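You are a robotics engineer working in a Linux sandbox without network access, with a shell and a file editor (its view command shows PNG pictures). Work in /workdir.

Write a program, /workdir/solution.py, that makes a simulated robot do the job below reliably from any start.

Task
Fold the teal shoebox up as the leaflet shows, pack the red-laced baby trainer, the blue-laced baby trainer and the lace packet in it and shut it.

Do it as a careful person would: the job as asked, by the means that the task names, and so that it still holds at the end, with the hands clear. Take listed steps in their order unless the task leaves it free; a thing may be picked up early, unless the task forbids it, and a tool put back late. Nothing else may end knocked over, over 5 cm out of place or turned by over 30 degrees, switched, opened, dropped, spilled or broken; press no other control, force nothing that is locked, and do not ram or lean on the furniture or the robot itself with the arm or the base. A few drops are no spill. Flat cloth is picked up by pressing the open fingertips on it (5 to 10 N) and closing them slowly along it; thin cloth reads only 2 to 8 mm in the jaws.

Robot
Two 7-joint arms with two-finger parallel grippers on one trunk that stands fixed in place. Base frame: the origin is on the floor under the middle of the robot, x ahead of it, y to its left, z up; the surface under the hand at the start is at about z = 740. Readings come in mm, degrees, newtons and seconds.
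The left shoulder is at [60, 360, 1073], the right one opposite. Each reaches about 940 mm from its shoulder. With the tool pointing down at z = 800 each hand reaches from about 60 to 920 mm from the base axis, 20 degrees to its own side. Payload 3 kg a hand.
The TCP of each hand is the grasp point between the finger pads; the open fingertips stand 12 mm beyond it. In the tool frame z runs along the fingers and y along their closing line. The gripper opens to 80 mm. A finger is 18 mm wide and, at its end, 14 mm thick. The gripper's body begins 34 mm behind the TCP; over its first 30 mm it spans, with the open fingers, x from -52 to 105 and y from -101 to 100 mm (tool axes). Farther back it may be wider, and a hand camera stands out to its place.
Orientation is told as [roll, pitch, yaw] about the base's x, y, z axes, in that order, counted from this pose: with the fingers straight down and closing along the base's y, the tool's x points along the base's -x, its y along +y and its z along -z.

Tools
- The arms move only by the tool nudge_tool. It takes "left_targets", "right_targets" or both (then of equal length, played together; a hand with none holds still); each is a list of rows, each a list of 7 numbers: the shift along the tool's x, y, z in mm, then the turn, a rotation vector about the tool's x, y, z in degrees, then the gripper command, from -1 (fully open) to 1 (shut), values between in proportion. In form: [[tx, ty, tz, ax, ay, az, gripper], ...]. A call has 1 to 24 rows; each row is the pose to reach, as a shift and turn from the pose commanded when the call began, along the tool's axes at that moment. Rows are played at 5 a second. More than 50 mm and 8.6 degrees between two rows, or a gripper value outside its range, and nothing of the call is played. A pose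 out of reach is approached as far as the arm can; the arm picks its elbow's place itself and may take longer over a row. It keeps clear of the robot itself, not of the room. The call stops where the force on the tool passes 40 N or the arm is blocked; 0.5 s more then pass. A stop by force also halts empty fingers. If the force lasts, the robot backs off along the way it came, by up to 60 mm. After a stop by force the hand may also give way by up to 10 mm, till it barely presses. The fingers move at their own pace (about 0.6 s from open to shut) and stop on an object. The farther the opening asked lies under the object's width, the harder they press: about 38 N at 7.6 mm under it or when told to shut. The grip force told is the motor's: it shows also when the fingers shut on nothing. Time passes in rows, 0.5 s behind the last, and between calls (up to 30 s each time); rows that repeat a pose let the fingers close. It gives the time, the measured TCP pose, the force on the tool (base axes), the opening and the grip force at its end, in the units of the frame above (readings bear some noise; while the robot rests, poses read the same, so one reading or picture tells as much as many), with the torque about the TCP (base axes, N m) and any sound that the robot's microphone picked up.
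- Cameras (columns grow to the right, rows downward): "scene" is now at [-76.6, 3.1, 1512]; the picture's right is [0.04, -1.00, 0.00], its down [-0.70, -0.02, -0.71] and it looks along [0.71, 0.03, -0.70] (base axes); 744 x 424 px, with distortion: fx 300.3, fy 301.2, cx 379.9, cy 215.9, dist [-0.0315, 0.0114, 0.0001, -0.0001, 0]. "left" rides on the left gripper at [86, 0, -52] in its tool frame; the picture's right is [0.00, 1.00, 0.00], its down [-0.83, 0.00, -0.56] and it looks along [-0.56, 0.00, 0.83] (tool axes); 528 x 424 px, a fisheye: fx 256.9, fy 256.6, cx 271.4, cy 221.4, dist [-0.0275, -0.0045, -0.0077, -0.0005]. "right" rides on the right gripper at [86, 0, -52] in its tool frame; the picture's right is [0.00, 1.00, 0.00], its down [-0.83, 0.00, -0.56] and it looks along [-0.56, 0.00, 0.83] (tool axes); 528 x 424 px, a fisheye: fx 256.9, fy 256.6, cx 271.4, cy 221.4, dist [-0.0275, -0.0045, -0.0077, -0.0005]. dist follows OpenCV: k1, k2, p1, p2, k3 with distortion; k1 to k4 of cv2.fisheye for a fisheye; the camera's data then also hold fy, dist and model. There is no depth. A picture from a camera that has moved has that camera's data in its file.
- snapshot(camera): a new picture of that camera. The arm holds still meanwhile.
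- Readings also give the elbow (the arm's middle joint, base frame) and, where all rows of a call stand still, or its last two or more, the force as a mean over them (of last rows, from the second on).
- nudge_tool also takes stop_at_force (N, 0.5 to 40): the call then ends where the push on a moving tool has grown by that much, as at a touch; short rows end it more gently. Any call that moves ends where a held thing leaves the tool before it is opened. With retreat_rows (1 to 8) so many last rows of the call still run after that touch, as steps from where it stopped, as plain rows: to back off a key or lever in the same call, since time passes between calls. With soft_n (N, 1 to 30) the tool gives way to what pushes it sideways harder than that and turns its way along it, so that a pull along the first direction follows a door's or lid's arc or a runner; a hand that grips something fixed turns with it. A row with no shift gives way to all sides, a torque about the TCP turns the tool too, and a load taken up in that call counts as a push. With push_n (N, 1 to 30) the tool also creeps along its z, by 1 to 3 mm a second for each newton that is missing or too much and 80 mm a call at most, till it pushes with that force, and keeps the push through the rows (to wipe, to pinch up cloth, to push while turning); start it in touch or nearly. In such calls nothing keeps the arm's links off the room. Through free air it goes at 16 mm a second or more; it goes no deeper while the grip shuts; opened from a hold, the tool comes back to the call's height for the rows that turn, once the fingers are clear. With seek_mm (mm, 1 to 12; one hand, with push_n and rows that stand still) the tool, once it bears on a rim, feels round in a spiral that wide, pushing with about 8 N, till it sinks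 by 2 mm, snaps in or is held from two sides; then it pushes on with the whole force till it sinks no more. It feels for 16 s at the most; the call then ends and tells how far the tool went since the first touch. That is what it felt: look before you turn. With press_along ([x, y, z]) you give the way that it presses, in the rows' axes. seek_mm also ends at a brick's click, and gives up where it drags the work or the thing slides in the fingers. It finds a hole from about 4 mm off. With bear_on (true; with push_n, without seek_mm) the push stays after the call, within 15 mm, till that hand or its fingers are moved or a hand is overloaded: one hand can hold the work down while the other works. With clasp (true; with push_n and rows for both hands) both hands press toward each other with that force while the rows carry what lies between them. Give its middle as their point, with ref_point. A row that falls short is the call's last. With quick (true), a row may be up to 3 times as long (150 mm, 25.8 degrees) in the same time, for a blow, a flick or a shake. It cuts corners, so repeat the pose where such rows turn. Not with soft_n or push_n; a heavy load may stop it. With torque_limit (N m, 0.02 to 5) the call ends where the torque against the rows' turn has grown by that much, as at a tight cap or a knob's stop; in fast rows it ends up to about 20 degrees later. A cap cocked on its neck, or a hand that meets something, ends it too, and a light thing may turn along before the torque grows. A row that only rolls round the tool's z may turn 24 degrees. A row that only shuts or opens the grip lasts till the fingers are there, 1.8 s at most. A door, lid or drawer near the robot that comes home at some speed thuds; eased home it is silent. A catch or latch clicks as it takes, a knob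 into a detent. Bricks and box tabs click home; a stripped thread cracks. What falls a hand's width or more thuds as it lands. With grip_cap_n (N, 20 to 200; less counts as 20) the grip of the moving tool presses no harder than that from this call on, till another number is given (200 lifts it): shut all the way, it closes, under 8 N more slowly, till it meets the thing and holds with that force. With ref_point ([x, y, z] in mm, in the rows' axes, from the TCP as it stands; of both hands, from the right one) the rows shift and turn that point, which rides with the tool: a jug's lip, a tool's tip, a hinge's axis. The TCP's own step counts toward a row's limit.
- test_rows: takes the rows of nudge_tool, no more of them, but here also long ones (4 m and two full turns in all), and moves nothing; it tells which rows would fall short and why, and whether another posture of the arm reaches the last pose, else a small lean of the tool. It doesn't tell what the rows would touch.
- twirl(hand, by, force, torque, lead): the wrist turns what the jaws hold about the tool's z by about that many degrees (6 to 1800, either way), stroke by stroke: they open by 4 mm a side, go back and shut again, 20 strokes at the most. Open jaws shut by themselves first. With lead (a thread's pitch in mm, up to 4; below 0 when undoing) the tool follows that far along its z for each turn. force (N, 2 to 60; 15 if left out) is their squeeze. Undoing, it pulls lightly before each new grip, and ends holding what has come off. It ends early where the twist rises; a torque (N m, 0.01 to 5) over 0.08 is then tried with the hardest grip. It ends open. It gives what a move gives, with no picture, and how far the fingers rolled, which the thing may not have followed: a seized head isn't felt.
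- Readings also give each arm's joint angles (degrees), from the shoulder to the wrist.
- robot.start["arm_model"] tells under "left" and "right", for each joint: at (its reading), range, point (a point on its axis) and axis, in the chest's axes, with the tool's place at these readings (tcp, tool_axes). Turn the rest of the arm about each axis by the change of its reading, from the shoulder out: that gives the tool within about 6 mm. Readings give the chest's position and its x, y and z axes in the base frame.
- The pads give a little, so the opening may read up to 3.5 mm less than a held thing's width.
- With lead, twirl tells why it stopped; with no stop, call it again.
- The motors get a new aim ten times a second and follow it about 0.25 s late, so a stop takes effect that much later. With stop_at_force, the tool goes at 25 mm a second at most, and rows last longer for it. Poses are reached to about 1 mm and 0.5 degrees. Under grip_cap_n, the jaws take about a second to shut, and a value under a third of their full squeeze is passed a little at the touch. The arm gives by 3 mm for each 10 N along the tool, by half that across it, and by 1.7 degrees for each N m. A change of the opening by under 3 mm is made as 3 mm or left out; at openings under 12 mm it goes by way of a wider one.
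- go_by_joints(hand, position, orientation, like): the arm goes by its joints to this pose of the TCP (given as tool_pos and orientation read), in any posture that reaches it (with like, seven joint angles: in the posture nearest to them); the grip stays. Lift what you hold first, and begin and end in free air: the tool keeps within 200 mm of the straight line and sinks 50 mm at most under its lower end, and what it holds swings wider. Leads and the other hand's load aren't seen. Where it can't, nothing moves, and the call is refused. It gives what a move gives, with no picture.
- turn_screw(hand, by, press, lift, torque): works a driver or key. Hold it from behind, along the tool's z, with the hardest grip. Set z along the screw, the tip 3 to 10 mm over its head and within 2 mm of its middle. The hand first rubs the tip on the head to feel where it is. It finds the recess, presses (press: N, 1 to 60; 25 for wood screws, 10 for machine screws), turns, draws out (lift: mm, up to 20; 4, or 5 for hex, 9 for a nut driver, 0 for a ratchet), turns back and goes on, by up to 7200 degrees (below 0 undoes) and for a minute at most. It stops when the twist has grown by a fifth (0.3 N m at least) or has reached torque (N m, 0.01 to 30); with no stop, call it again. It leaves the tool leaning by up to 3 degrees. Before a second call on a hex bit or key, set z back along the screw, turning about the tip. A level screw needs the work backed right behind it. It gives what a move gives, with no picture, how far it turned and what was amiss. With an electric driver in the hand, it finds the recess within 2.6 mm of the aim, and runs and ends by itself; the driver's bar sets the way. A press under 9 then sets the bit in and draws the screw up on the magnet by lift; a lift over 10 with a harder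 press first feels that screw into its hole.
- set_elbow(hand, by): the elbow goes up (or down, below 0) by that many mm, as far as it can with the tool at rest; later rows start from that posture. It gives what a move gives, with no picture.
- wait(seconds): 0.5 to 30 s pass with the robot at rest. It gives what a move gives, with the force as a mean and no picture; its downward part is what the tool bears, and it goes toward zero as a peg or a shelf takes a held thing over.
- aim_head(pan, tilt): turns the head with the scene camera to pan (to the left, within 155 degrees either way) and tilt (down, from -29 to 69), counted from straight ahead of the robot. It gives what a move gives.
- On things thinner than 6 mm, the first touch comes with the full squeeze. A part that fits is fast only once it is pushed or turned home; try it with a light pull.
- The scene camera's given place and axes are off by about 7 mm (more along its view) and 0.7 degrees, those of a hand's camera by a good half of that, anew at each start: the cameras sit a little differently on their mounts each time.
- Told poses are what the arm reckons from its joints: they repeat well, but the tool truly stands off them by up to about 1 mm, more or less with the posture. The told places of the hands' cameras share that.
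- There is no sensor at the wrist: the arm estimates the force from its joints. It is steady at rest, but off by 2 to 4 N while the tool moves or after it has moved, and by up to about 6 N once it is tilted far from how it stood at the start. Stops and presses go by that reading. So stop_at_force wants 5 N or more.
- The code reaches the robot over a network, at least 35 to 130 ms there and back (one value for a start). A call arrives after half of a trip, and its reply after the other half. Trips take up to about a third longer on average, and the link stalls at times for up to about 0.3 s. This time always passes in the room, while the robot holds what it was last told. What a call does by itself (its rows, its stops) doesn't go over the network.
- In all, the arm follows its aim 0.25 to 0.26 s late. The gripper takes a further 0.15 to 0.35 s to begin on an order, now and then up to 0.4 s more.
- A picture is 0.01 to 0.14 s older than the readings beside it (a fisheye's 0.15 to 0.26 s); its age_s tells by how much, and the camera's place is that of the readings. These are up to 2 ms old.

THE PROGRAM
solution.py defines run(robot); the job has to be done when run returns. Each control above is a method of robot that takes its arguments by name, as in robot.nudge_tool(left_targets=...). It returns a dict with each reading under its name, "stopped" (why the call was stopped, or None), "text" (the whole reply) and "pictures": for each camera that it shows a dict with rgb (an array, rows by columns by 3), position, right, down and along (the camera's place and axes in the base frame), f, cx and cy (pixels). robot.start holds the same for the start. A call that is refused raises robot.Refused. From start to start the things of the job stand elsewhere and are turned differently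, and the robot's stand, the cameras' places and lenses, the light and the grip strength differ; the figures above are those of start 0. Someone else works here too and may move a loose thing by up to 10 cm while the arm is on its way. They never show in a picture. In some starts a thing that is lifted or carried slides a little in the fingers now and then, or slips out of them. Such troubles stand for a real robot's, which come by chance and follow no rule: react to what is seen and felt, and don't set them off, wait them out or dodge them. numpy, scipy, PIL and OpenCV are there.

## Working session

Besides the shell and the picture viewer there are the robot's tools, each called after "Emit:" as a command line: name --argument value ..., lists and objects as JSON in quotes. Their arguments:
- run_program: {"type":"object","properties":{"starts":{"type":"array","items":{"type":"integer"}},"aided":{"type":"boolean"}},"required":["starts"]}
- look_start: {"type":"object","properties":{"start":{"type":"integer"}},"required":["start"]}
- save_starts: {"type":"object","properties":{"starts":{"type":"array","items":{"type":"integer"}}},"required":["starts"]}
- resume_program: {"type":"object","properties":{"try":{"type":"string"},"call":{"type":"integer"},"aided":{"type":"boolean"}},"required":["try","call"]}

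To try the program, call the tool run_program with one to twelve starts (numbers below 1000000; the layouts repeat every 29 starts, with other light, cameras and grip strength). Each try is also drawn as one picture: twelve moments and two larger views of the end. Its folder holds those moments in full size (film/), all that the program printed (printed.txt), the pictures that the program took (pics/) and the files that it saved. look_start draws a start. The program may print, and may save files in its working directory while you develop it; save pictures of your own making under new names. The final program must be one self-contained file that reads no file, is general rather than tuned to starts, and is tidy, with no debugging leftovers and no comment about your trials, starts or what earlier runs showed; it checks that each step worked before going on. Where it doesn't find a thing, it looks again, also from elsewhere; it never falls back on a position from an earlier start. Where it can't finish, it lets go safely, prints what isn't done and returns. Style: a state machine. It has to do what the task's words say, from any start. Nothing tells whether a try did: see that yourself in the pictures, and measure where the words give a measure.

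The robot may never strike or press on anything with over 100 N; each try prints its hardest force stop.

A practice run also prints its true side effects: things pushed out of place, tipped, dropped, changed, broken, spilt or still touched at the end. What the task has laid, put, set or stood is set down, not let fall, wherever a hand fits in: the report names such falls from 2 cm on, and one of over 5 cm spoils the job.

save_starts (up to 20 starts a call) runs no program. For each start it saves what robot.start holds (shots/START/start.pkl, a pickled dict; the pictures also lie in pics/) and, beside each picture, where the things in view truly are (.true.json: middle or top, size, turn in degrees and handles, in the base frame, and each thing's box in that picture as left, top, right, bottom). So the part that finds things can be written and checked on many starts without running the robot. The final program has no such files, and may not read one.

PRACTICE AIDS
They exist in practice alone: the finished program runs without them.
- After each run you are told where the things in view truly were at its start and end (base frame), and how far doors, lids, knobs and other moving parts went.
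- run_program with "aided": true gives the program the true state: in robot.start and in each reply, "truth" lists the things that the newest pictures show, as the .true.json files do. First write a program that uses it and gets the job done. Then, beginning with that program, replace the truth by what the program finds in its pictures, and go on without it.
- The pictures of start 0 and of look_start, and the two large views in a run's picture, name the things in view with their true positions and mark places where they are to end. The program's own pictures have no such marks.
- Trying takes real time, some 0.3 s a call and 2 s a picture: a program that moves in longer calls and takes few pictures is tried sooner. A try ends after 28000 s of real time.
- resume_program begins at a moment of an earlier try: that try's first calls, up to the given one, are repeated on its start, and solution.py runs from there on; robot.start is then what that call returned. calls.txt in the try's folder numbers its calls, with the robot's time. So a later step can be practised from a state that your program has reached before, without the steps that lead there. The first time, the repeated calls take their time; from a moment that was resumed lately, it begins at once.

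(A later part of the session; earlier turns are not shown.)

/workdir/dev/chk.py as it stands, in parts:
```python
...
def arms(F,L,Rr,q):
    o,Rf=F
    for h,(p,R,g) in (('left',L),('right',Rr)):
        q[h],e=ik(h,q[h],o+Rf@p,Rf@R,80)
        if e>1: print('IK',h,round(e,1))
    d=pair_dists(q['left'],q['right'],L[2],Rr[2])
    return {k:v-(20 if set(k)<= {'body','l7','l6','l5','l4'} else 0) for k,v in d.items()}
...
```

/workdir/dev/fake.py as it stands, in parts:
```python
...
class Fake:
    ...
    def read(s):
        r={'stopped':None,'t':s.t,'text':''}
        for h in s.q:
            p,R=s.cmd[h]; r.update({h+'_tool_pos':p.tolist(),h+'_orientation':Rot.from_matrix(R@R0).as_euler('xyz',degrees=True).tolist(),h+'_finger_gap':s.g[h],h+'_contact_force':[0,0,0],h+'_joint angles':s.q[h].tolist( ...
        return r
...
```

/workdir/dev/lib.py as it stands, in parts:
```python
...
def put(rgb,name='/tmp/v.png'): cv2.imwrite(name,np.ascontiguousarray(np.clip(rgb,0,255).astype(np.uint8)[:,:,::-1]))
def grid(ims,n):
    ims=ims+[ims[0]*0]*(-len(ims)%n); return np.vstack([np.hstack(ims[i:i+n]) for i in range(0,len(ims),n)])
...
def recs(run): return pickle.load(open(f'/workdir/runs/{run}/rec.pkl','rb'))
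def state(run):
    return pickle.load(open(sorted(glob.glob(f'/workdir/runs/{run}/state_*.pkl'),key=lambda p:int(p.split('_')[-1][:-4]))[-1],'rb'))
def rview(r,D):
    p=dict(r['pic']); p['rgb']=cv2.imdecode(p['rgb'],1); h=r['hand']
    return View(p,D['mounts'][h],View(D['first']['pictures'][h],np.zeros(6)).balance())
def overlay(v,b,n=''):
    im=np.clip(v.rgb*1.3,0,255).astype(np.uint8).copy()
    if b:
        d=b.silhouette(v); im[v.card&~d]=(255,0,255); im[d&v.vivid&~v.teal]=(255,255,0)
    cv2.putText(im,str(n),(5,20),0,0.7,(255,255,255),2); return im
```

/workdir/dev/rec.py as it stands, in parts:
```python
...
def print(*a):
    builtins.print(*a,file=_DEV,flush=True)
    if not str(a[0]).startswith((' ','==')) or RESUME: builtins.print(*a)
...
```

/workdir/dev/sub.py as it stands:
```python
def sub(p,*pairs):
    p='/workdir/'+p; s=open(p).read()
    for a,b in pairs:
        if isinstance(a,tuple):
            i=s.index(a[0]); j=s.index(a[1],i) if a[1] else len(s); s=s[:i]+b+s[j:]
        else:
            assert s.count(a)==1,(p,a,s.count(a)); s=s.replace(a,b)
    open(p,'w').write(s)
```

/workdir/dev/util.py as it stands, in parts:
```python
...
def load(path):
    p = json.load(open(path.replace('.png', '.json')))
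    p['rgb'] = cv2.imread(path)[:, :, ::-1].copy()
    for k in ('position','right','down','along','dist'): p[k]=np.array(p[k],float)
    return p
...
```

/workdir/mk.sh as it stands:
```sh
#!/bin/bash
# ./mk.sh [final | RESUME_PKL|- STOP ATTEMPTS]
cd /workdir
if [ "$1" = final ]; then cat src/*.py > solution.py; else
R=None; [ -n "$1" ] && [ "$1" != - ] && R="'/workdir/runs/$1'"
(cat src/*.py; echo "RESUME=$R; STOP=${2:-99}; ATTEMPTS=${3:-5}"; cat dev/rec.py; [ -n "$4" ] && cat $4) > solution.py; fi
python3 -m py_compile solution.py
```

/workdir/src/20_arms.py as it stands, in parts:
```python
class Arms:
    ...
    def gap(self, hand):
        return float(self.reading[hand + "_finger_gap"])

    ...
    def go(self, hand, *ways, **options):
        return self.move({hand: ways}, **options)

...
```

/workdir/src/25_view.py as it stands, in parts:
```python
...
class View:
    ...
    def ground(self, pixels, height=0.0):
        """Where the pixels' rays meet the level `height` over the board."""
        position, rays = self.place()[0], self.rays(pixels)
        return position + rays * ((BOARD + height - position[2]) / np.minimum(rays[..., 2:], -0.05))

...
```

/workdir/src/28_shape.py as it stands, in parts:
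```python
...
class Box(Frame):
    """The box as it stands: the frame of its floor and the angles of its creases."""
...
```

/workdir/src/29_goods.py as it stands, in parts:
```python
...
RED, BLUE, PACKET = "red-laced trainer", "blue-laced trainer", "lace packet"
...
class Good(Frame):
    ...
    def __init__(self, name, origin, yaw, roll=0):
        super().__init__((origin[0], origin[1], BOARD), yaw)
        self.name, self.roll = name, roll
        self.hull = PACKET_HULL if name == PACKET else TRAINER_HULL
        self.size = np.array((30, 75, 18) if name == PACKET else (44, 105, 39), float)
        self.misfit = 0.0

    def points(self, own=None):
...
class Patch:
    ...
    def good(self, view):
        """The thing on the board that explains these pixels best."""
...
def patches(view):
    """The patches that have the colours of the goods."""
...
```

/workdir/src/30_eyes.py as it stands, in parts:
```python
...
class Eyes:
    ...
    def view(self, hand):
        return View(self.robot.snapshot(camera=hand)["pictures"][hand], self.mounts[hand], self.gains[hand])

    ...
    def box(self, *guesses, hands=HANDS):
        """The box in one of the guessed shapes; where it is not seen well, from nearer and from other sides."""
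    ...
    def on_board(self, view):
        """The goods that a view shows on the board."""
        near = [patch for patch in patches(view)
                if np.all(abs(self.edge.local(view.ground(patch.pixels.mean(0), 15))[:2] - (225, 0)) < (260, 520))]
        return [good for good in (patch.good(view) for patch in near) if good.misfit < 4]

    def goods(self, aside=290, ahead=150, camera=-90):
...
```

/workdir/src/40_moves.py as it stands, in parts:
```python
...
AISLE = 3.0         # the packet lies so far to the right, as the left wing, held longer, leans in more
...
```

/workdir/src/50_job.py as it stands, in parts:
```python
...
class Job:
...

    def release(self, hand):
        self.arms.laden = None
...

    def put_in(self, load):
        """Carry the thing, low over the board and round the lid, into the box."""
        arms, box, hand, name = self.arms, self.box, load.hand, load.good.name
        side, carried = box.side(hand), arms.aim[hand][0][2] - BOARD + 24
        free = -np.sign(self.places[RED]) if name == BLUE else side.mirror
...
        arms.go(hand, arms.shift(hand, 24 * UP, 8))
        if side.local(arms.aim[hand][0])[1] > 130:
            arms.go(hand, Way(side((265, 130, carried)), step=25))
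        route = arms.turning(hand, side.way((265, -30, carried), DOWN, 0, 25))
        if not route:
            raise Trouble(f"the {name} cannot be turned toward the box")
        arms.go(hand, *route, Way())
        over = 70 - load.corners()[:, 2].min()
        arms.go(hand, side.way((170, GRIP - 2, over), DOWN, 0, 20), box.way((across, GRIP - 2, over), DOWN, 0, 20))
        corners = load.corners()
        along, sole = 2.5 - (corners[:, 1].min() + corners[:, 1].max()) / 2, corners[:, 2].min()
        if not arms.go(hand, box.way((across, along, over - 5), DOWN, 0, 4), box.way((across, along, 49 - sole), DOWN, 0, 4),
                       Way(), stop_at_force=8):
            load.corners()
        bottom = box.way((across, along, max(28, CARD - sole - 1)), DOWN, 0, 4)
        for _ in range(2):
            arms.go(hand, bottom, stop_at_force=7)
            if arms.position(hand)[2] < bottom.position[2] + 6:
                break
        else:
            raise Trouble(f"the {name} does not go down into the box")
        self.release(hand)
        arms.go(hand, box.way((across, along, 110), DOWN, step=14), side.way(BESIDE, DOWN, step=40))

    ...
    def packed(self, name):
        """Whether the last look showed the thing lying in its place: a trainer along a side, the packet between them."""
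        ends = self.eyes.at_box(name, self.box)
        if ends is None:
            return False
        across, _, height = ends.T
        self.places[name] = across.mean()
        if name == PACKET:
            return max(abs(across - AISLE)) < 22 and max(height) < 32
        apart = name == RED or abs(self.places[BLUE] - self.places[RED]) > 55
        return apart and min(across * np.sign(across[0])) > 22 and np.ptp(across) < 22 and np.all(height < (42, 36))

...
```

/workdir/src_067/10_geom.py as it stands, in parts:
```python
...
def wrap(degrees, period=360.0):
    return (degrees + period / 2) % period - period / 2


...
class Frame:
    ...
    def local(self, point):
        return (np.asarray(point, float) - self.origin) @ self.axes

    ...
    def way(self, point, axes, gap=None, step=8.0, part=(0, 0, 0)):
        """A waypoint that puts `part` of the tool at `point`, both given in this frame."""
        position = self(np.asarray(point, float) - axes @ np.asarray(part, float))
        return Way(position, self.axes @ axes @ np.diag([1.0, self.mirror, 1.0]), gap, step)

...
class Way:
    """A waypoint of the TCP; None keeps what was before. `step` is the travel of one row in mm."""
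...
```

```bash
cd /workdir; for s in 1 6 10; do echo "#### $s"; awk '/^== 7/{f=1} f' runs/076_start$s/dev.txt | cut -c1-190 | grep -v '^  good' | head -24; done
```

```text
#### 1
== 7 pack the red-laced trainer call 277 t510  
  at_box red- None ([-317, 166, 20], 0, 0)
  at_box red- None ([-317, 166, 20], 0, 0)
   TEXT 293 stopped in row 3 (left hand): the held thing left the tool; the commanded pose is now the measured one
  TROUBLE at 293 ('l', [-317.0, 144.0, 53.0], [-0.0, 0.0, -2.0], 14.1, [14, 31, -6, 120, 6, 29, 2]) ('r', [251.0, 48.0, 266.0], [-1.0, 1.0, 2.0], 79.9, [14, -6, -5, 135, -1, 51, 9])
Trying to pack the red-laced trainer: the thing has slipped out of the fingers.
  box 301 [495. -39.] -89.6 ('err', [0.8, 0.4], 0.4) m0.023 back=91 lid=-1/1 tuck=2/1
== 7 pack the red-laced trainer call 302 t543  
  at_box red- None ([-316, 167, 20], 0, 0)
  at_box red- None ([-316, 167, 20], 0, 0)
  held 321 mid 20.6 sag -0.6 tilt -1.0 bias [-0.0, -9.0] gap 23.3 ('true', [0.0, 23.4, -8.4], 0)
  held 323 mid 20.6 sag -1.1 tilt -1.0 bias [-0.0, -9.0] gap 23.3 ('true', [-0.3, 24.2, -7.3], 0)
  held 325 mid 20.7 sag -0.6 tilt -1.1 bias [-0.0, -9.0] gap 23.3 ('true', [-0.1, 23.8, -7.9], 0)
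   TEXT 326 stopped in row 13 (left hand): the force on the tool changed by as much as was asked; the commanded pose now l
   TEXT 330 heard: thud
  box 340 [484.  12.] -97.9 ('err', [0.7, -0.5], 0.1) m0.020 back=92 lid=-1/1 tuck=2/1
  at_box red- None ([-167, -79, 19], 64, 106)
  TROUBLE at 340 ('l', [-139.0, -20.0, 265.0], [-2.0, 0.0, -0.0], 79.9, [23, -9, 3, 138, 1, 50, -64]) ('r', [139.0, 18.0, 265.0], [2.0, -1.0, -0.0], 79.9, [26, -7, 3, 136, 0, 51, -62])
Trying to pack the red-laced trainer: the red-laced trainer does not lie in its place.
  box 342 [484.  12.] -97.9 ('err', [0.5, -0.4], 0.1) m0.021 back=92 lid=-1/1 tuck=2/1
== 7 pack the red-laced trainer call 343 t594  
  at_box red- None ([-167, -79, 19], 64, 106)
  at_box red- None ([-167, -79, 19], 64, 106)
  box 358 [500. -69.] -90.1 ('err', [1.0, 0.2], -0.1) m0.023 back=92 lid=-1/1 tuck=2/1
#### 6
== 7 pack the red-laced trainer call 291 t539  
  at_box red- None ([-280, 225, 20], 176, 0)
  at_box red- None ([-280, 225, 20], 176, 0)
  held 312 mid 21.2 sag -2.0 tilt -2.5 bias [1.0, -12.0] gap 23.0 ('true', [0.5, 21.1, -8.5], 1)
  held 314 mid 20.6 sag -1.0 tilt -1.0 bias [1.0, -12.0] gap 23.0 ('true', [0.1, 21.0, -8.5], 1)
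  held 316 mid 21.1 sag -1.5 tilt -2.3 bias [1.0, -12.0] gap 23.0 ('true', [0.3, 21.6, -8.6], 1)
   TEXT 321 heard: thud
  box 325 [532. -63.] -87.9 ('err', [2.3, -1.0], 0.1) m0.029 back=91 lid=1/3 tuck=1/0
  at_box red- None ([-226, 22, 16], -110, 160)
  TROUBLE at 325 ('l', [-160.0, 15.0, 265.0], [0.0, -0.0, -0.0], 80.0, [32, 4, -3, 123, 0, 53, -62]) ('r', [119.0, 5.0, 265.0], [-1.0, -0.0, 1.0], 80.0, [28, -2, -8, 130, 0, 52, -70])
Trying to pack the red-laced trainer: the red-laced trainer does not lie in its place.
  box 331 [532. -63.] -87.9 ('err', [2.4, -1.0], 0.1) m0.023 back=91 lid=2/3 tuck=1/0
== 7 pack the red-laced trainer call 332 t598  
  at_box red- None ([-226, 22, 16], -110, 160)
  at_box red- None ([-226, 22, 16], -110, 160)
  TROUBLE at 360 ('l', [-256.0, 118.0, 264.0], [1.0, -1.0, 1.0], 80.0, [15, 13, 1, 111, 0, 56, -135]) ('r', [449.0, -127.0, 120.0], [-0.0, -0.0, 1.0], 60.1, [3, -2, -27, 158, -2, 23, -193])
Trying to pack the red-laced trainer: the red-laced trainer is no longer where it was.
  box 368 [532. -63.] -87.8 ('err', [2.4, -0.7], 0.2) m0.025 back=91 lid=2/3 tuck=1/0
== 7 pack the red-laced trainer call 369 t650  
  at_box red- None ([-226, 22, 16], -110, 160)
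  at_box red- None ([-226, 22, 16], -110, 160)
  TROUBLE at 393 ('l', [-255.0, 119.0, 265.0], [1.0, 0.0, -0.0], 80.0, [14, 13, 2, 110, 0, 57, -134]) ('r', [144.0, 104.0, 265.0], [-2.0, -1.0, -1.0], 80.0, [16, 13, -1, 111, 0, 56, -135])
Trying to pack the red-laced trainer: the red-laced trainer is not to be seen.
  box 399 [532. -63.] -87.8 ('err', [2.3, -0.8], 0.2) m0.024 back=91 lid=2/3 tuck=1/0
#### 10
== 7 pack the red-laced trainer call 251 t454  
  at_box red- None ([-206, 257, 20], -175, 0)
  at_box red- None ([-206, 257, 20], -175, 0)
  held 272 mid 20.3 sag -0.5 tilt -0.2 bias [1.0, -12.0] gap 23.5 ('true', [0.5, 20.8, -8.1], 1)
  held 274 mid 20.9 sag -0.4 tilt -1.7 bias [1.0, -12.0] gap 23.5 ('true', [0.6, 20.1, -8.5], 1)
  held 276 mid 20.9 sag -0.7 tilt -1.6 bias [1.0, -12.0] gap 23.5 ('true', [0.8, 20.2, -8.4], 1)
   TEXT 277 stopped in row 13 (left hand): the force on the tool changed by as much as was asked; the commanded pose now l
  box 285 [497. -38.] -90.0 ('err', [1.7, 0.6], 0.0) m0.025 back=91 lid=1/2 tuck=1/1
  at_box red- [[-37, -36, 26], [-34, 28, 14]] ([-36, -4, 22], -1, 0)
== 8 pack the blue-laced trainer call 286 t506  
  at_box blue None ([271, 208, 20], 0, 0)
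  at_box blue None ([271, 208, 20], 0, 0)
  held 305 mid 20.2 sag -0.3 tilt 0.0 bias [-2.0, -15.0] gap 23.7 ('true', [-0.6, 21.9, -7.5], 0)
  held 307 mid 20.2 sag 0.2 tilt 0.1 bias [-2.0, -15.0] gap 23.7 ('true', [-0.7, 22.2, -7.6], 1)
  held 309 mid 20.3 sag -0.0 tilt -0.0 bias [-2.0, -15.0] gap 23.7 ('true', [-0.2, 23.0, -7.6], 1)
   TEXT 314 heard: thud
  box 318 [488. -87.] -83.1 ('err', [1.4, 0.1], -0.1) m0.028 back=91 lid=0/2 tuck=2/1
  at_box blue None ([167, -64, 18], -52, 126)
  TROUBLE at 318 ('l', [-186.0, 31.0, 265.0], [0.0, -1.0, 1.0], 79.6, [28, -3, 2, 132, 0, 51, -60]) ('r', [92.0, -3.0, 265.0], [0.0, -1.0, 0.0], 80.0, [22, -8, 0, 138, 0, 51, -68])
Trying to pack the blue-laced trainer: the blue-laced trainer does not lie in its place.
  box 324 [488. -87.] -83.2 ('err', [1.4, 0.4], -0.2) m0.026 back=91 lid=1/2 tuck=0/1
== 8 pack the blue-laced trainer call 325 t553  
  at_box blue None ([167, -64, 18], -52, 126)
  at_box blue None ([167, -64, 18], -52, 126)
```

```bash
cd /workdir && sed -n '/^30[89]\|^31[0-9]\|^32[0-3]/p' runs/076_start6/log.txt; diff <(sed -n '/def put_in/,/def pack/p' src_067/50_job.py) /dev/null | head -50; grep -E '^(317|318|319|320|321) ' runs/076_start6/calls.txt | cut -c1-200
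```

```text
308 nudge t563 l[-277,246,52]F[2,-1,0]g23.4
309 nudge t564 l[-265,129,52]F[1,0,3]g23.0
310 nudge t570 l[-266,-31,53]F[2,-1,2]g23.0
311 nudge t571 l[-266,-31,53]F[2,-1,1]g23.0
313 nudge t574 l[-37,-24,98]F[2,2,0]g23.0
315 nudge t576 l[-37,-20,77]F[1,-1,1]g23.0
317 nudge t580 l[-37,-20,29]F[0,-1,1]g22.6
318 nudge t582 l[-37,-20,28]F[-1,-1,1]g29.6
319 nudge t585 l[-241,-41,200]F[0,0,0]g29.6
320 go_by t588 l[-140,-4,265]F[1,-1,0]g29.6 r[249,57,266]F[-1,1,0]g80.0
321 nudge t589 l[-140,-4,265]F[1,-1,0]g80.0
322 go_by t592 l[-140,-4,265]F[0,0,0]g80.0 r[140,4,265]F[-1,-1,1]g80.0
323 nudge t593 r[139,4,265]F[-1,0,1]g80.0
1,24d0
<     def put_in(self, load):
<         """Carry the thing, low over the board and round the lid, into the box."""
<         arms, box, hand, side = self.arms, self.box, load.hand, self.box.side(load.hand)
<         across, carried = ACROSS[load.good.name], arms.aim[hand][0][2] - BOARD + 24
<         arms.go(hand, arms.shift(hand, 24 * UP, 8))
<         if side.local(arms.aim[hand][0])[1] > 130:
<             arms.go(hand, Way(side((265, 130, carried)), step=25))
<         route = arms.turning(hand, side.way((265, -30, carried), DOWN, 0, 25))
<         if not route:
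<             raise Trouble(f"the {load.good.name} cannot be turned toward the box")
<         arms.go(hand, *route, Way())
<         over = 67 - load.corners()[:, 2].min()
<         arms.go(hand, side.way((170, GRIP, over), DOWN, 0, 20), box.way((across, GRIP, over), DOWN, 0, 20))
<         corners = load.corners()
<         along = 2.5 - (corners[:, 1].min() + corners[:, 1].max()) / 2
<         sole = corners[:, 2].min()
<         if arms.go(hand, box.way((across, along, over), DOWN, 0, 4), box.way((across, along, 49 - sole), DOWN, 0, 4),
<                    Way(), stop_at_force=7):
<             raise Trouble(f"the {load.good.name} does not go down into the box")
<         load.corners()
<         self.set_down(hand, box.way((across, along, max(28, CARD - sole - 1)), DOWN, 0, 4))
<         arms.go(hand, box.way((across, along, 110), DOWN, step=14), box.way((0, -10, 130), DOWN, 80, 20), Way())
< 
<     def pack(self, name):
317 579.8 s nudge_tool
318 581.8 s nudge_tool
319 584.8 s nudge_tool
320 587.5 s go_by_joints
321 589.1 s nudge_tool
```

```bash
cd /workdir && for s in 1 6 15 ; do echo "#### $s"; awk '/^== 7/{f++} f>=2' runs/076_start$s/dev.txt | cut -c1-150 | grep -v '^  box\|^==\|TROUBLE' | grep -v 'good [0-9]* \(blue\|lace\)' | uniq | head -42; done
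```

```text
#### 1
  at_box red- None ([-316, 167, 20], 0, 0)
  good 308 red- [658. 278.] -92 0 m0.4 ('err', [-1.2, 1.6], -2, 0)
  good 312 red- [657. 278.] -92 0 m0.7 ('err', [-1.2, 2.6], -2, 0)
  good 314 red- [656. 278.] -92 0 m0.9 ('err', [-1.3, 3.7], -2, 0)
  held 321 mid 20.6 sag -0.6 tilt -1.0 bias [-0.0, -9.0] gap 23.3 ('true', [0.0, 23.4, -8.4], 0)
  held 323 mid 20.6 sag -1.1 tilt -1.0 bias [-0.0, -9.0] gap 23.3 ('true', [-0.3, 24.2, -7.3], 0)
  held 325 mid 20.7 sag -0.6 tilt -1.1 bias [-0.0, -9.0] gap 23.3 ('true', [-0.1, 23.8, -7.9], 0)
   TEXT 326 stopped in row 13 (left hand): the force on the tool changed by as much as was asked; the commanded pose now l
   TEXT 330 heard: thud
  at_box red- None ([-167, -79, 19], 64, 106)
Trying to pack the red-laced trainer: the red-laced trainer does not lie in its place.
  at_box red- None ([-167, -79, 19], 64, 106)
  good 349 None [434. 185.] 145 -90 m2.0 
  good 362 None [432. 187.] 146 -90 m0.7 
  good 364 None [433. 188.] 148 -90 m1.2 
  held 370 mid 20.2 sag 1.7 tilt -1.2 bias [18.0, -57.0] gap 28.1 ('true', [-0.6, 26.7, -6.7], 90)
  held 372 mid 20.2 sag 2.0 tilt -1.3 bias [18.0, -57.0] gap 27.8 ('true', [-1.5, 26.6, -6.3], 90)
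  held 374 mid 20.3 sag -0.3 tilt 1.3 bias [18.0, -57.0] gap 27.8 ('true', [-0.9, 27.2, -6.1], 90)
   TEXT 377 heard: thud
  at_box red- None ([-229, -24, 19], 94, 93)
Trying to pack the red-laced trainer: the red-laced trainer does not lie in its place.
  at_box red- None ([-229, -24, 19], 94, 93)
  good 392 None [492. 156.] -113 0 m2.9 
  good 405 None [491. 160.] -113 90 m0.5 
  good 407 None [489. 161.] -114 90 m0.5 
  held 413 mid 20.2 sag 0.2 tilt -0.2 bias [24.0, -103.0] gap 28.1 ('true', [-0.8, 26.6, -1.3], 95)
  held 415 mid 20.3 sag 0.0 tilt 0.2 bias [24.0, -103.0] gap 28.1 ('true', [-0.4, 27.1, -2.2], 95)
  held 417 mid 20.3 sag -0.9 tilt 1.6 bias [24.0, -103.0] gap 28.1 ('true', [-0.1, 27.3, -2.2], 95)
  at_box red- [[-32, -40, 28], [-34, 11, 37]] ([-37, -4, 21], 121, 94)
Trying to pack the red-laced trainer: the red-laced trainer does not lie in its place.
  at_box red- [[-32, -40, 28], [-34, 11, 37]] ([-37, -4, 21], 121, 94)
   TEXT 433 stopped in row 7 (left hand): the force on the tool changed by as much as was asked; the commanded pose now li
   TEXT 434 stopped in row 1 (left hand): the held thing left the tool; the commanded pose is now the measured one
  good 449 None [ 509. -136.] -67 90 m0.5 
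  good 455 None [ 509. -136.] -70 90 m0.9 
  good 461 red- [ 508. -136.] -65 90 m1.4 ('err', [-1.3, 2.5], 70, 93)
Trying to pack the red-laced trainer: the red-laced trainer is not to be seen.
Not done: pack the red-laced trainer; pack the blue-laced trainer; make room between the trainers; pack the lace packet; fold the wings in; shut the l
#### 6
  at_box red- None ([-226, 22, 16], -110, 160)
  good 356 None [ 402. -513.] 81 0 m3.1 
  good None
Trying to pack the red-laced trainer: the red-laced trainer is no longer where it was.
  at_box red- None ([-226, 22, 16], -110, 160)
Trying to pack the red-laced trainer: the red-laced trainer is not to be seen.
  at_box red- None ([-226, 22, 16], -110, 160)
  good 424 None [ 397. -508.] 91 0 m2.7 
  good None
Trying to pack the red-laced trainer: the red-laced trainer is no longer where it was.
  at_box red- None ([-226, 22, 16], -110, 160)
  good 461 None [ 397. -506.] 88 0 m1.3 
  good None
Trying to pack the red-laced trainer: the red-laced trainer is no longer where it was.
Not done: pack the red-laced trainer; pack the blue-laced trainer; make room between the trainers; pack the lace packet; fold the wings in; shut the l
#### 15
  at_box red- None ([-178, -75, 19], 60, 106)
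  good 348 None [485. 189.] 143 -90 m2.1 
  good 361 None [483. 190.] 143 -90 m0.8 
  good 363 None [484. 191.] 145 -90 m1.3 
  held 369 mid 20.2 sag 3.0 tilt -2.1 bias [16.0, -55.0] gap 29.1 ('true', [-0.8, 25.5, -1.0], 96)
  held 371 mid 20.2 sag 2.3 tilt -2.7 bias [16.0, -55.0] gap 29.1 ('true', [-0.7, 26.1, -1.9], 96)
  held 373 mid 20.3 sag 0.4 tilt 0.7 bias [16.0, -55.0] gap 29.1 ('true', [-0.6, 26.1, -1.1], 96)
   TEXT 378 heard: thud
  at_box red- None ([-173, 40, 16], -89, 160)
Trying to pack the red-laced trainer: the red-laced trainer does not lie in its place.
  at_box red- None ([-173, 40, 16], -89, 160)
  good 409 None [ 806. -276.] 142 0 m0.9 
  good None
Trying to pack the red-laced trainer: the red-laced trainer is no longer where it was.
  at_box red- None ([-173, 40, 16], -89, 160)
  good 447 None [ 809. -275.] 142 0 m0.8 
  good None
Trying to pack the red-laced trainer: the red-laced trainer is no longer where it was.
  at_box red- None ([-174, 40, 16], -89, 160)
  good 485 None [ 809. -274.] 143 0 m1.0 
  good None
Trying to pack the red-laced trainer: the red-laced trainer is no longer where it was.
Not done: pack the red-laced trainer; pack the blue-laced trainer; make room between the trainers; pack the lace packet; fold the wings in; shut the l
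```

```bash
cd /workdir && cat > /tmp/a.py <<'E'
exec(open('/workdir/dev/lib.py').read())
ims=[]
for run,ns in (('076_start6',(355,356,324)),('076_start15',(347,361,408))):
    R=recs(run); D=state(run)
    for n in ns:
        r=min(R,key=lambda r:abs(r['n']-n)); ims.append(overlay(rview(r,D),None,r['n']))
put(grid(ims,3))
E
python3 /tmp/a.py; grep -n -B3 -A1 "left the tool" runs/076_start20/dev.txt runs/068_start2/dev.txt runs/068_start2/printed.txt 2>/dev/null| cut -c1-170 | head -30
```

```text
runs/076_start20/dev.txt-14-== 4 fold the right ears in call 175 t289  
runs/076_start20/dev.txt-15-  box 196 [553. 102.] -90.2 ('err', [-0.2, 0.7], -0.2) m0.063 front=58 back=62 Rfe=95/91 Rbe=88/83 Lfe=94/91 Lbe=87/84 lid=2/1 tuck=0/1
runs/076_start20/dev.txt-16-== 5 roll and lock the right wall call 197 t336  
runs/076_start20/dev.txt:17:   TEXT 215 stopped in row 3 (right hand): the held thing left the tool; the commanded pose is now the measured one
runs/076_start20/dev.txt-18-   TEXT 220 heard: click, click
runs/076_start20/dev.txt-19-  box 229 [551. 102.] -90.1 ('err', [0.3, -0.3], -0.1) m0.026 back=89 Lfe=98/91 Lbe=88/83 lid=1/2 tuck=3/1
runs/076_start20/dev.txt-20-== 6 roll and lock the left wall call 230 t406  
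runs/076_start20/dev.txt-21-  box 242 [557. -40.] -90.3 ('err', [-0.0, -0.5], -0.3) m0.027 back=89 Lfe=98/91 Lbe=89/83 lid=1/2 tuck=2/1
runs/076_start20/dev.txt:22:   TEXT 256 stopped in row 4 (left hand): the held thing left the tool; the commanded pose is now the measured one
runs/076_start20/dev.txt-23-   TEXT 260 heard: click, click
--
runs/076_start20/dev.txt-48-  box 325 [ 559. -151.] -89.9 ('err', [1.4, -0.2], 0.1) m0.026 back=91 lid=0/1 tuck=1/1
runs/076_start20/dev.txt-49-  good 329 red- [588. 125.] 109 0 m0.5 ('err', [0.3, 1.3], -1, 0)
runs/076_start20/dev.txt-50-  good 331 red- [589. 125.] 109 0 m0.6 ('err', [0.4, 1.9], -1, 0)
runs/076_start20/dev.txt:51:   TEXT 336 stopped in row 13 (left hand): the held thing left the tool; the commanded pose is now the measured one
runs/076_start20/dev.txt-52-  TROUBLE at 336 ('l', [-273.0, 7.0, 52.0], [1.0, -0.0, 1.0], 12.0, [36, 29, -10, 124, 11, 27, -57]) ('r', [250.0, -2.0, 265.0], [-1.0, 1.0, -
--
runs/068_start2/dev.txt-14-== 4 fold the right ears in call 161 t263  
runs/068_start2/dev.txt-15-  box 183 [497. 102.] -89.7 ('err', [0.7, 0.3], 0.3) m0.046 front=57 lid=4/3 tuck=18/17 Lbe=90/85 Rbe=88/84 back=63 Lfe=94/90 Rfe=93/90
runs/068_start2/dev.txt-16-== 5 roll and lock the right wall call 184 t310  
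runs/068_start2/dev.txt:17:   TEXT 202 stopped in row 3 (right hand): the held thing left the tool; the commanded pose is now the measured one
runs/068_start2/dev.txt-18-   TEXT 205 heard: click, click
runs/068_start2/dev.txt-19-  box 214 [495. 102.] -89.8 ('err', [0.8, -0.9], 0.2) m0.033 lid=2/4 tuck=19/17 Lbe=91/84 back=88 Lfe=97/90
runs/068_start2/dev.txt-20-== 6 roll and lock the left wall call 215 t381  
runs/068_start2/dev.txt-21-  box 227 [498. -39.] -89.8 ('err', [0.8, -0.9], 0.2) m0.033 lid=2/4 tuck=18/17 Lbe=94/84 back=89 Lfe=100/90
runs/068_start2/dev.txt:22:   TEXT 241 stopped in row 4 (left hand): the held thing left the tool; the commanded pose is now the measured one
runs/068_start2/dev.txt-23-   TEXT 244 stopped in row 1 (left hand): the force on the tool passed its limit at 40 N (the readings are from after the 
--
runs/068_start2/dev.txt-56-  good 356 lace [ 471. -310.] 5 0 m0.5 ('err', [-0.1, 0.8], 0, 0)
runs/068_start2/dev.txt-57-  good 358 lace [ 471. -310.] -175 0 m0.5 ('err', [0.1, -0.8], 0, 0)
```

View /tmp/v.png

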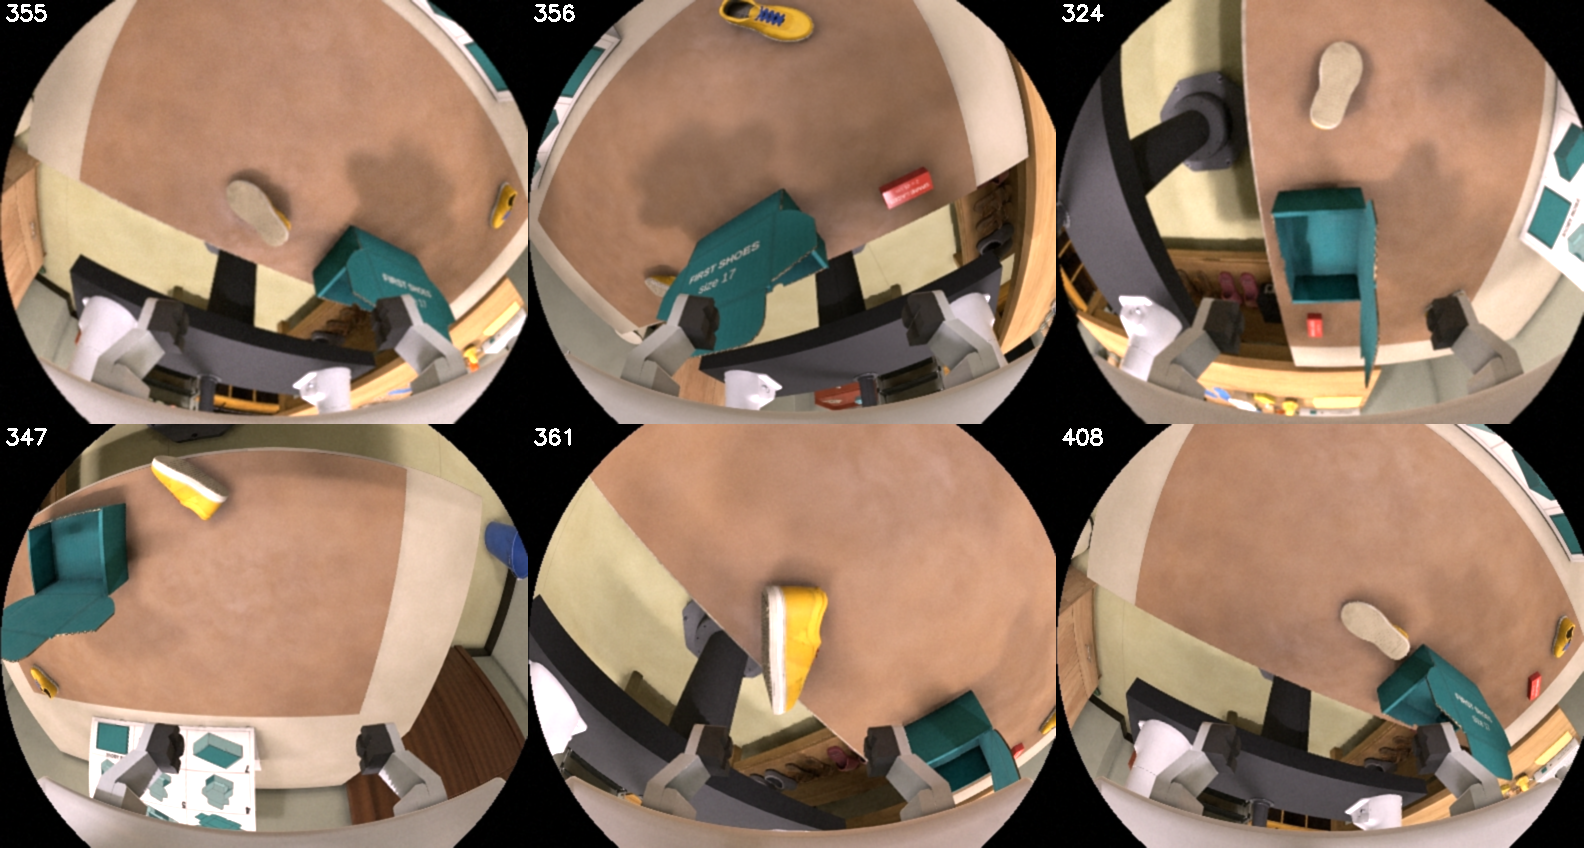

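```bash
cd /workdir && cat > /tmp/s.py <<'E'
exec(open('/workdir/dev/sub.py').read())
sub('src/29_goods.py',
('''        self.misfit = 0.0
''','''        self.width = self.size[2] if roll else 30.5     # where it is gripped
        self.misfit = 0.0
'''))
sub('src/50_job.py',
('''    def release(self, hand):
        self.arms.laden = None
        self.arms.go(hand, Way(gap=self.arms.gap(hand) + 7), Way(), Way(), grip_cap_n=200)
''','''    def release(self, hand, gap):
        self.arms.laden = None
        self.arms.go(hand, Way(gap=gap), Way(), Way(), grip_cap_n=200)
'''),
('''        across = AISLE if name == PACKET else free * min(36, 49.5 - arms.gap(hand) / 2)
''','''        opening = max(load.good.width + 7, arms.gap(hand) + 8)
        across = AISLE if name == PACKET else free * (54 - opening / 2)
'''),
('''        self.release(hand)
        arms.go(hand, box.way((across, along, 110)''','''        self.release(hand, opening)
        arms.go(hand, box.way((across, along, 110)'''),
('            self.release(hand)\n','            self.release(hand, 64)\n'),
('np.all(height < (42, 36))','max(height) < 42'))
sub('src/30_eyes.py',
('''        near = [patch for patch in patches(view)
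                if np.all(abs(self.edge.local(view.ground(patch.pixels.mean(0), 15))[:2] - (225, 0)) < (260, 520))]
''','''        near = [patch for patch in patches(view)
                if np.all(abs(self.edge.local(view.ground(patch.pixels.mean(0), 15))[:2] - (225, 0))
                          < ((260, 520) if patch.name else (225, 420)))]
'''))
E
python3 /tmp/s.py
cat > /tmp/a.py <<'E'
exec(open('/workdir/dev/lib.py').read())
for run in ('067_start5','068_start0','068_start2','068_start22','068_start3'):
    R=recs(run); T={}; B0=None; out=[]
    for r in R:
        T.update(r['T'])
        if 'box' in r and ('lid' in r['tag'] or 'packet' in r['tag']):
            b=T['teal shoebox']
            if 'packet' in r['tag']: B0=Box(b['centre'],b['yaw']); out=[]
            else: out.append((r['n'],B0.local(b['centre'])[:2].round().tolist(),round(wrap(b['yaw']-B0.yaw)),round(T['teal shoebox lid']['now'])))
    print(run,out)
E
python3 /tmp/a.py; grep '^>>' runs/070_start2/dev.txt runs/070_start2/printed.txt runs/071_start2/dev.txt -h 2>/dev/null| cut -c1-150 | awk '!s[$0]++' | tail -22
```

```text
067_start5 [(430, [6.0, 4.0], 3, 0), (448, [7.0, -0.0], 3, 91)]
068_start0 [(495, [5.0, 6.0], 3, 1), (514, [5.0, 4.0], 3, 1)]
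068_start2 [(439, [5.0, 5.0], 3, 0), (458, [17.0, 7.0], 9, 40), (462, [17.0, 7.0], 9, 40), (479, [-78.0, 36.0], 7, 40), (493, [-87.0, 66.0], 8, 34), (517, [-179.0, 85.0], 0, 38)]
068_start22 [(433, [4.0, 3.0], 2, 0), (451, [4.0, 3.0], 2, 0)]
068_start3 [(390, [5.0, 4.0], 3, 1), (409, [4.0, 4.0], 3, 1)]
>> start ([-0.0, -1.0], 1, 0) back=89.5 front=89.9 Lin=91.6 Lwing=172.0 Lout=89.6 Ltop=88.7 Rwing=92.6 Rtop=88.4 tuck=7.0 |l[-59,54,111]F[3,2,1]g5.0 |
>> 441 ([-0.0, -1.0], 1, 0) back=89.5 front=89.9 Lwing=172.0 Rwing=92.6 tuck=7.0 |l[-59,54,111]F[4,2,2]g5.0 |r[40,135,270]F[-2,2,-1]g79.7 clicks 0
>> 442 ([0.0, 0.0], 1, 0) back=89.8 front=89.9 Lwing=172.0 Rwing=92.6 tuck=100.1 |l[-59,54,111]F[5,2,2]g5.0 |r[11,46,175]F[0,0,0]g49.4 clicks 0
>> 443 ([0.0, 1.0], 2, 0) back=89.3 front=89.9 Lwing=103.5 Rwing=92.6 tuck=99.7 |l[-230,30,200]F[3,0,2]g80.0 |r[10,46,174]F[-1,2,0]g49.6 clicks 0
>> x ([0.0, 1.0], 2, 0) back=89.3 front=89.9 Lin=91.6 Lwing=103.5 Ltop=88.7 Rin=90.9 Rwing=92.6 Rout=89.5 Rtop=88.4 tuck=99.7 |l[-230,30,200]F[3,0,2]g
>> 444 ([-1.0, 4.0], 1, 0) back=90.6 front=89.9 Lwing=103.3 lid=57.5 Rwing=92.6 tuck=110.1 |l[-230,31,200]F[3,2,2]g80.0 |r[10,-13,99]F[-1,2,4]g55.3 cl
>> 445 ([-1.0, 4.0], 1, 0) back=91.4 front=89.9 Lwing=103.4 lid=62.4 Rwing=92.6 tuck=107.9 |l[-230,31,200]F[3,1,2]g80.0 |r[10,-16,94]F[-1,2,9]g55.6 cl
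>> 446 ([-1.0, 1.0], 1, 0) back=91.4 front=88.9 Lwing=103.4 lid=62.9 Rwing=92.6 tuck=103.5 |l[-230,31,200]F[3,2,2]g80.0 |r[10,-23,92]F[4,0,6]g70.1 cli
>> 447 ([-1.0, 0.0], 1, 0) back=91.3 front=89.0 Lwing=104.8 lid=68.7 Rwing=92.6 tuck=102.9 |l[-229,30,200]F[3,2,2]g80.0 |r[10,-25,86]F[-4,-5,30]g69.4 
>> 448 ([-1.0, 0.0], 1, 0) back=91.4 front=89.0 Lwing=106.2 lid=69.1 Rwing=92.6 tuck=102.8 |l[-230,30,200]F[3,1,2]g80.0 |r[10,-26,86]F[-2,-3,25]g69.7 
>> 449 ([-1.0, 0.0], 1, 0) back=91.3 front=89.0 Lwing=106.9 lid=69.2 Rwing=92.6 tuck=102.7 |l[-230,30,200]F[3,2,2]g80.0 |r[10,-26,86]F[1,-1,19]g70.0 c
>> 450 ([-1.0, 0.0], 1, 0) back=91.2 front=89.0 Lwing=107.4 lid=69.2 Rwing=92.6 tuck=102.6 |l[-230,31,200]F[3,2,2]g80.0 |r[10,-25,86]F[2,0,17]g70.1 cl
>> 451 ([-1.0, 0.0], 1, 0) back=91.3 front=89.0 Lwing=107.9 lid=69.1 Rwing=92.6 tuck=102.7 |l[-230,31,200]F[3,2,2]g80.0 |r[10,-26,86]F[3,0,15]g70.2 cl
>> 452 ([13.0, -1.0], 5, 0) back=90.5 front=89.2 Lwing=103.3 lid=41.0 Rwing=92.5 tuck=63.7 |l[-230,31,200]F[4,1,1]g80.0 |r[151,-19,219]F[0,2,-2]g79.9 
>> hold 0 t771 ([-0.0, -2.0], 1, 0) Lwing=172.0 Rwing=98.2 |l[-59,53,111]F[3,2,2]g5.0 |r[231,30,200]F[0,3,-1]g80.0 clicks 0
>> hold 8 t795 ([-0.0, -1.0], 1, 0) Lwing=172.0 Rwing=103.3 |l[-59,53,111]F[4,0,2]g5.0 |r[231,30,200]F[0,2,-4]g79.8 clicks 0
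>> hold 10 t821 ([-0.0, -1.0], 1, 0) Lwing=172.0 Rwing=103.5 |l[-59,53,111]F[4,1,1]g5.0 |r[230,30,199]F[1,3,-1]g80.0 clicks 0
>> hold 20 t857 ([1.0, -1.0], 1, 0) Lwing=172.0 Rwing=103.5 |l[-59,53,111]F[4,0,3]g5.0 |r[230,30,201]F[0,4,-2]g79.4 clicks 0
>> t862 ([1.0, -3.0], 1, 0) Lwing=103.6 Rwing=103.5 |l[-230,30,199]F[1,1,1]g80.0 |r[230,30,201]F[-2,5,-2]g79.4 clicks 0
>> t882 ([1.0, -3.0], 1, 0) Lwing=103.6 Rwing=103.5 |l[-230,30,199]F[1,1,1]g80.0 |r[230,30,201]F[-2,5,-2]g79.4 clicks 0
```

```bash
cd /workdir && ./mk.sh - 99 5; cat > dev/sum.sh <<'E'
#!/bin/bash
# dev/sum.sh RUN FROM_STATE : compact view of dev.txt
awk -v s="^== $2 " '$0~s{f=1} f' /workdir/runs/$1/dev.txt | cut -c1-${3:-170} | uniq
E
chmod +x dev/sum.sh
```

```text
(no output)
```

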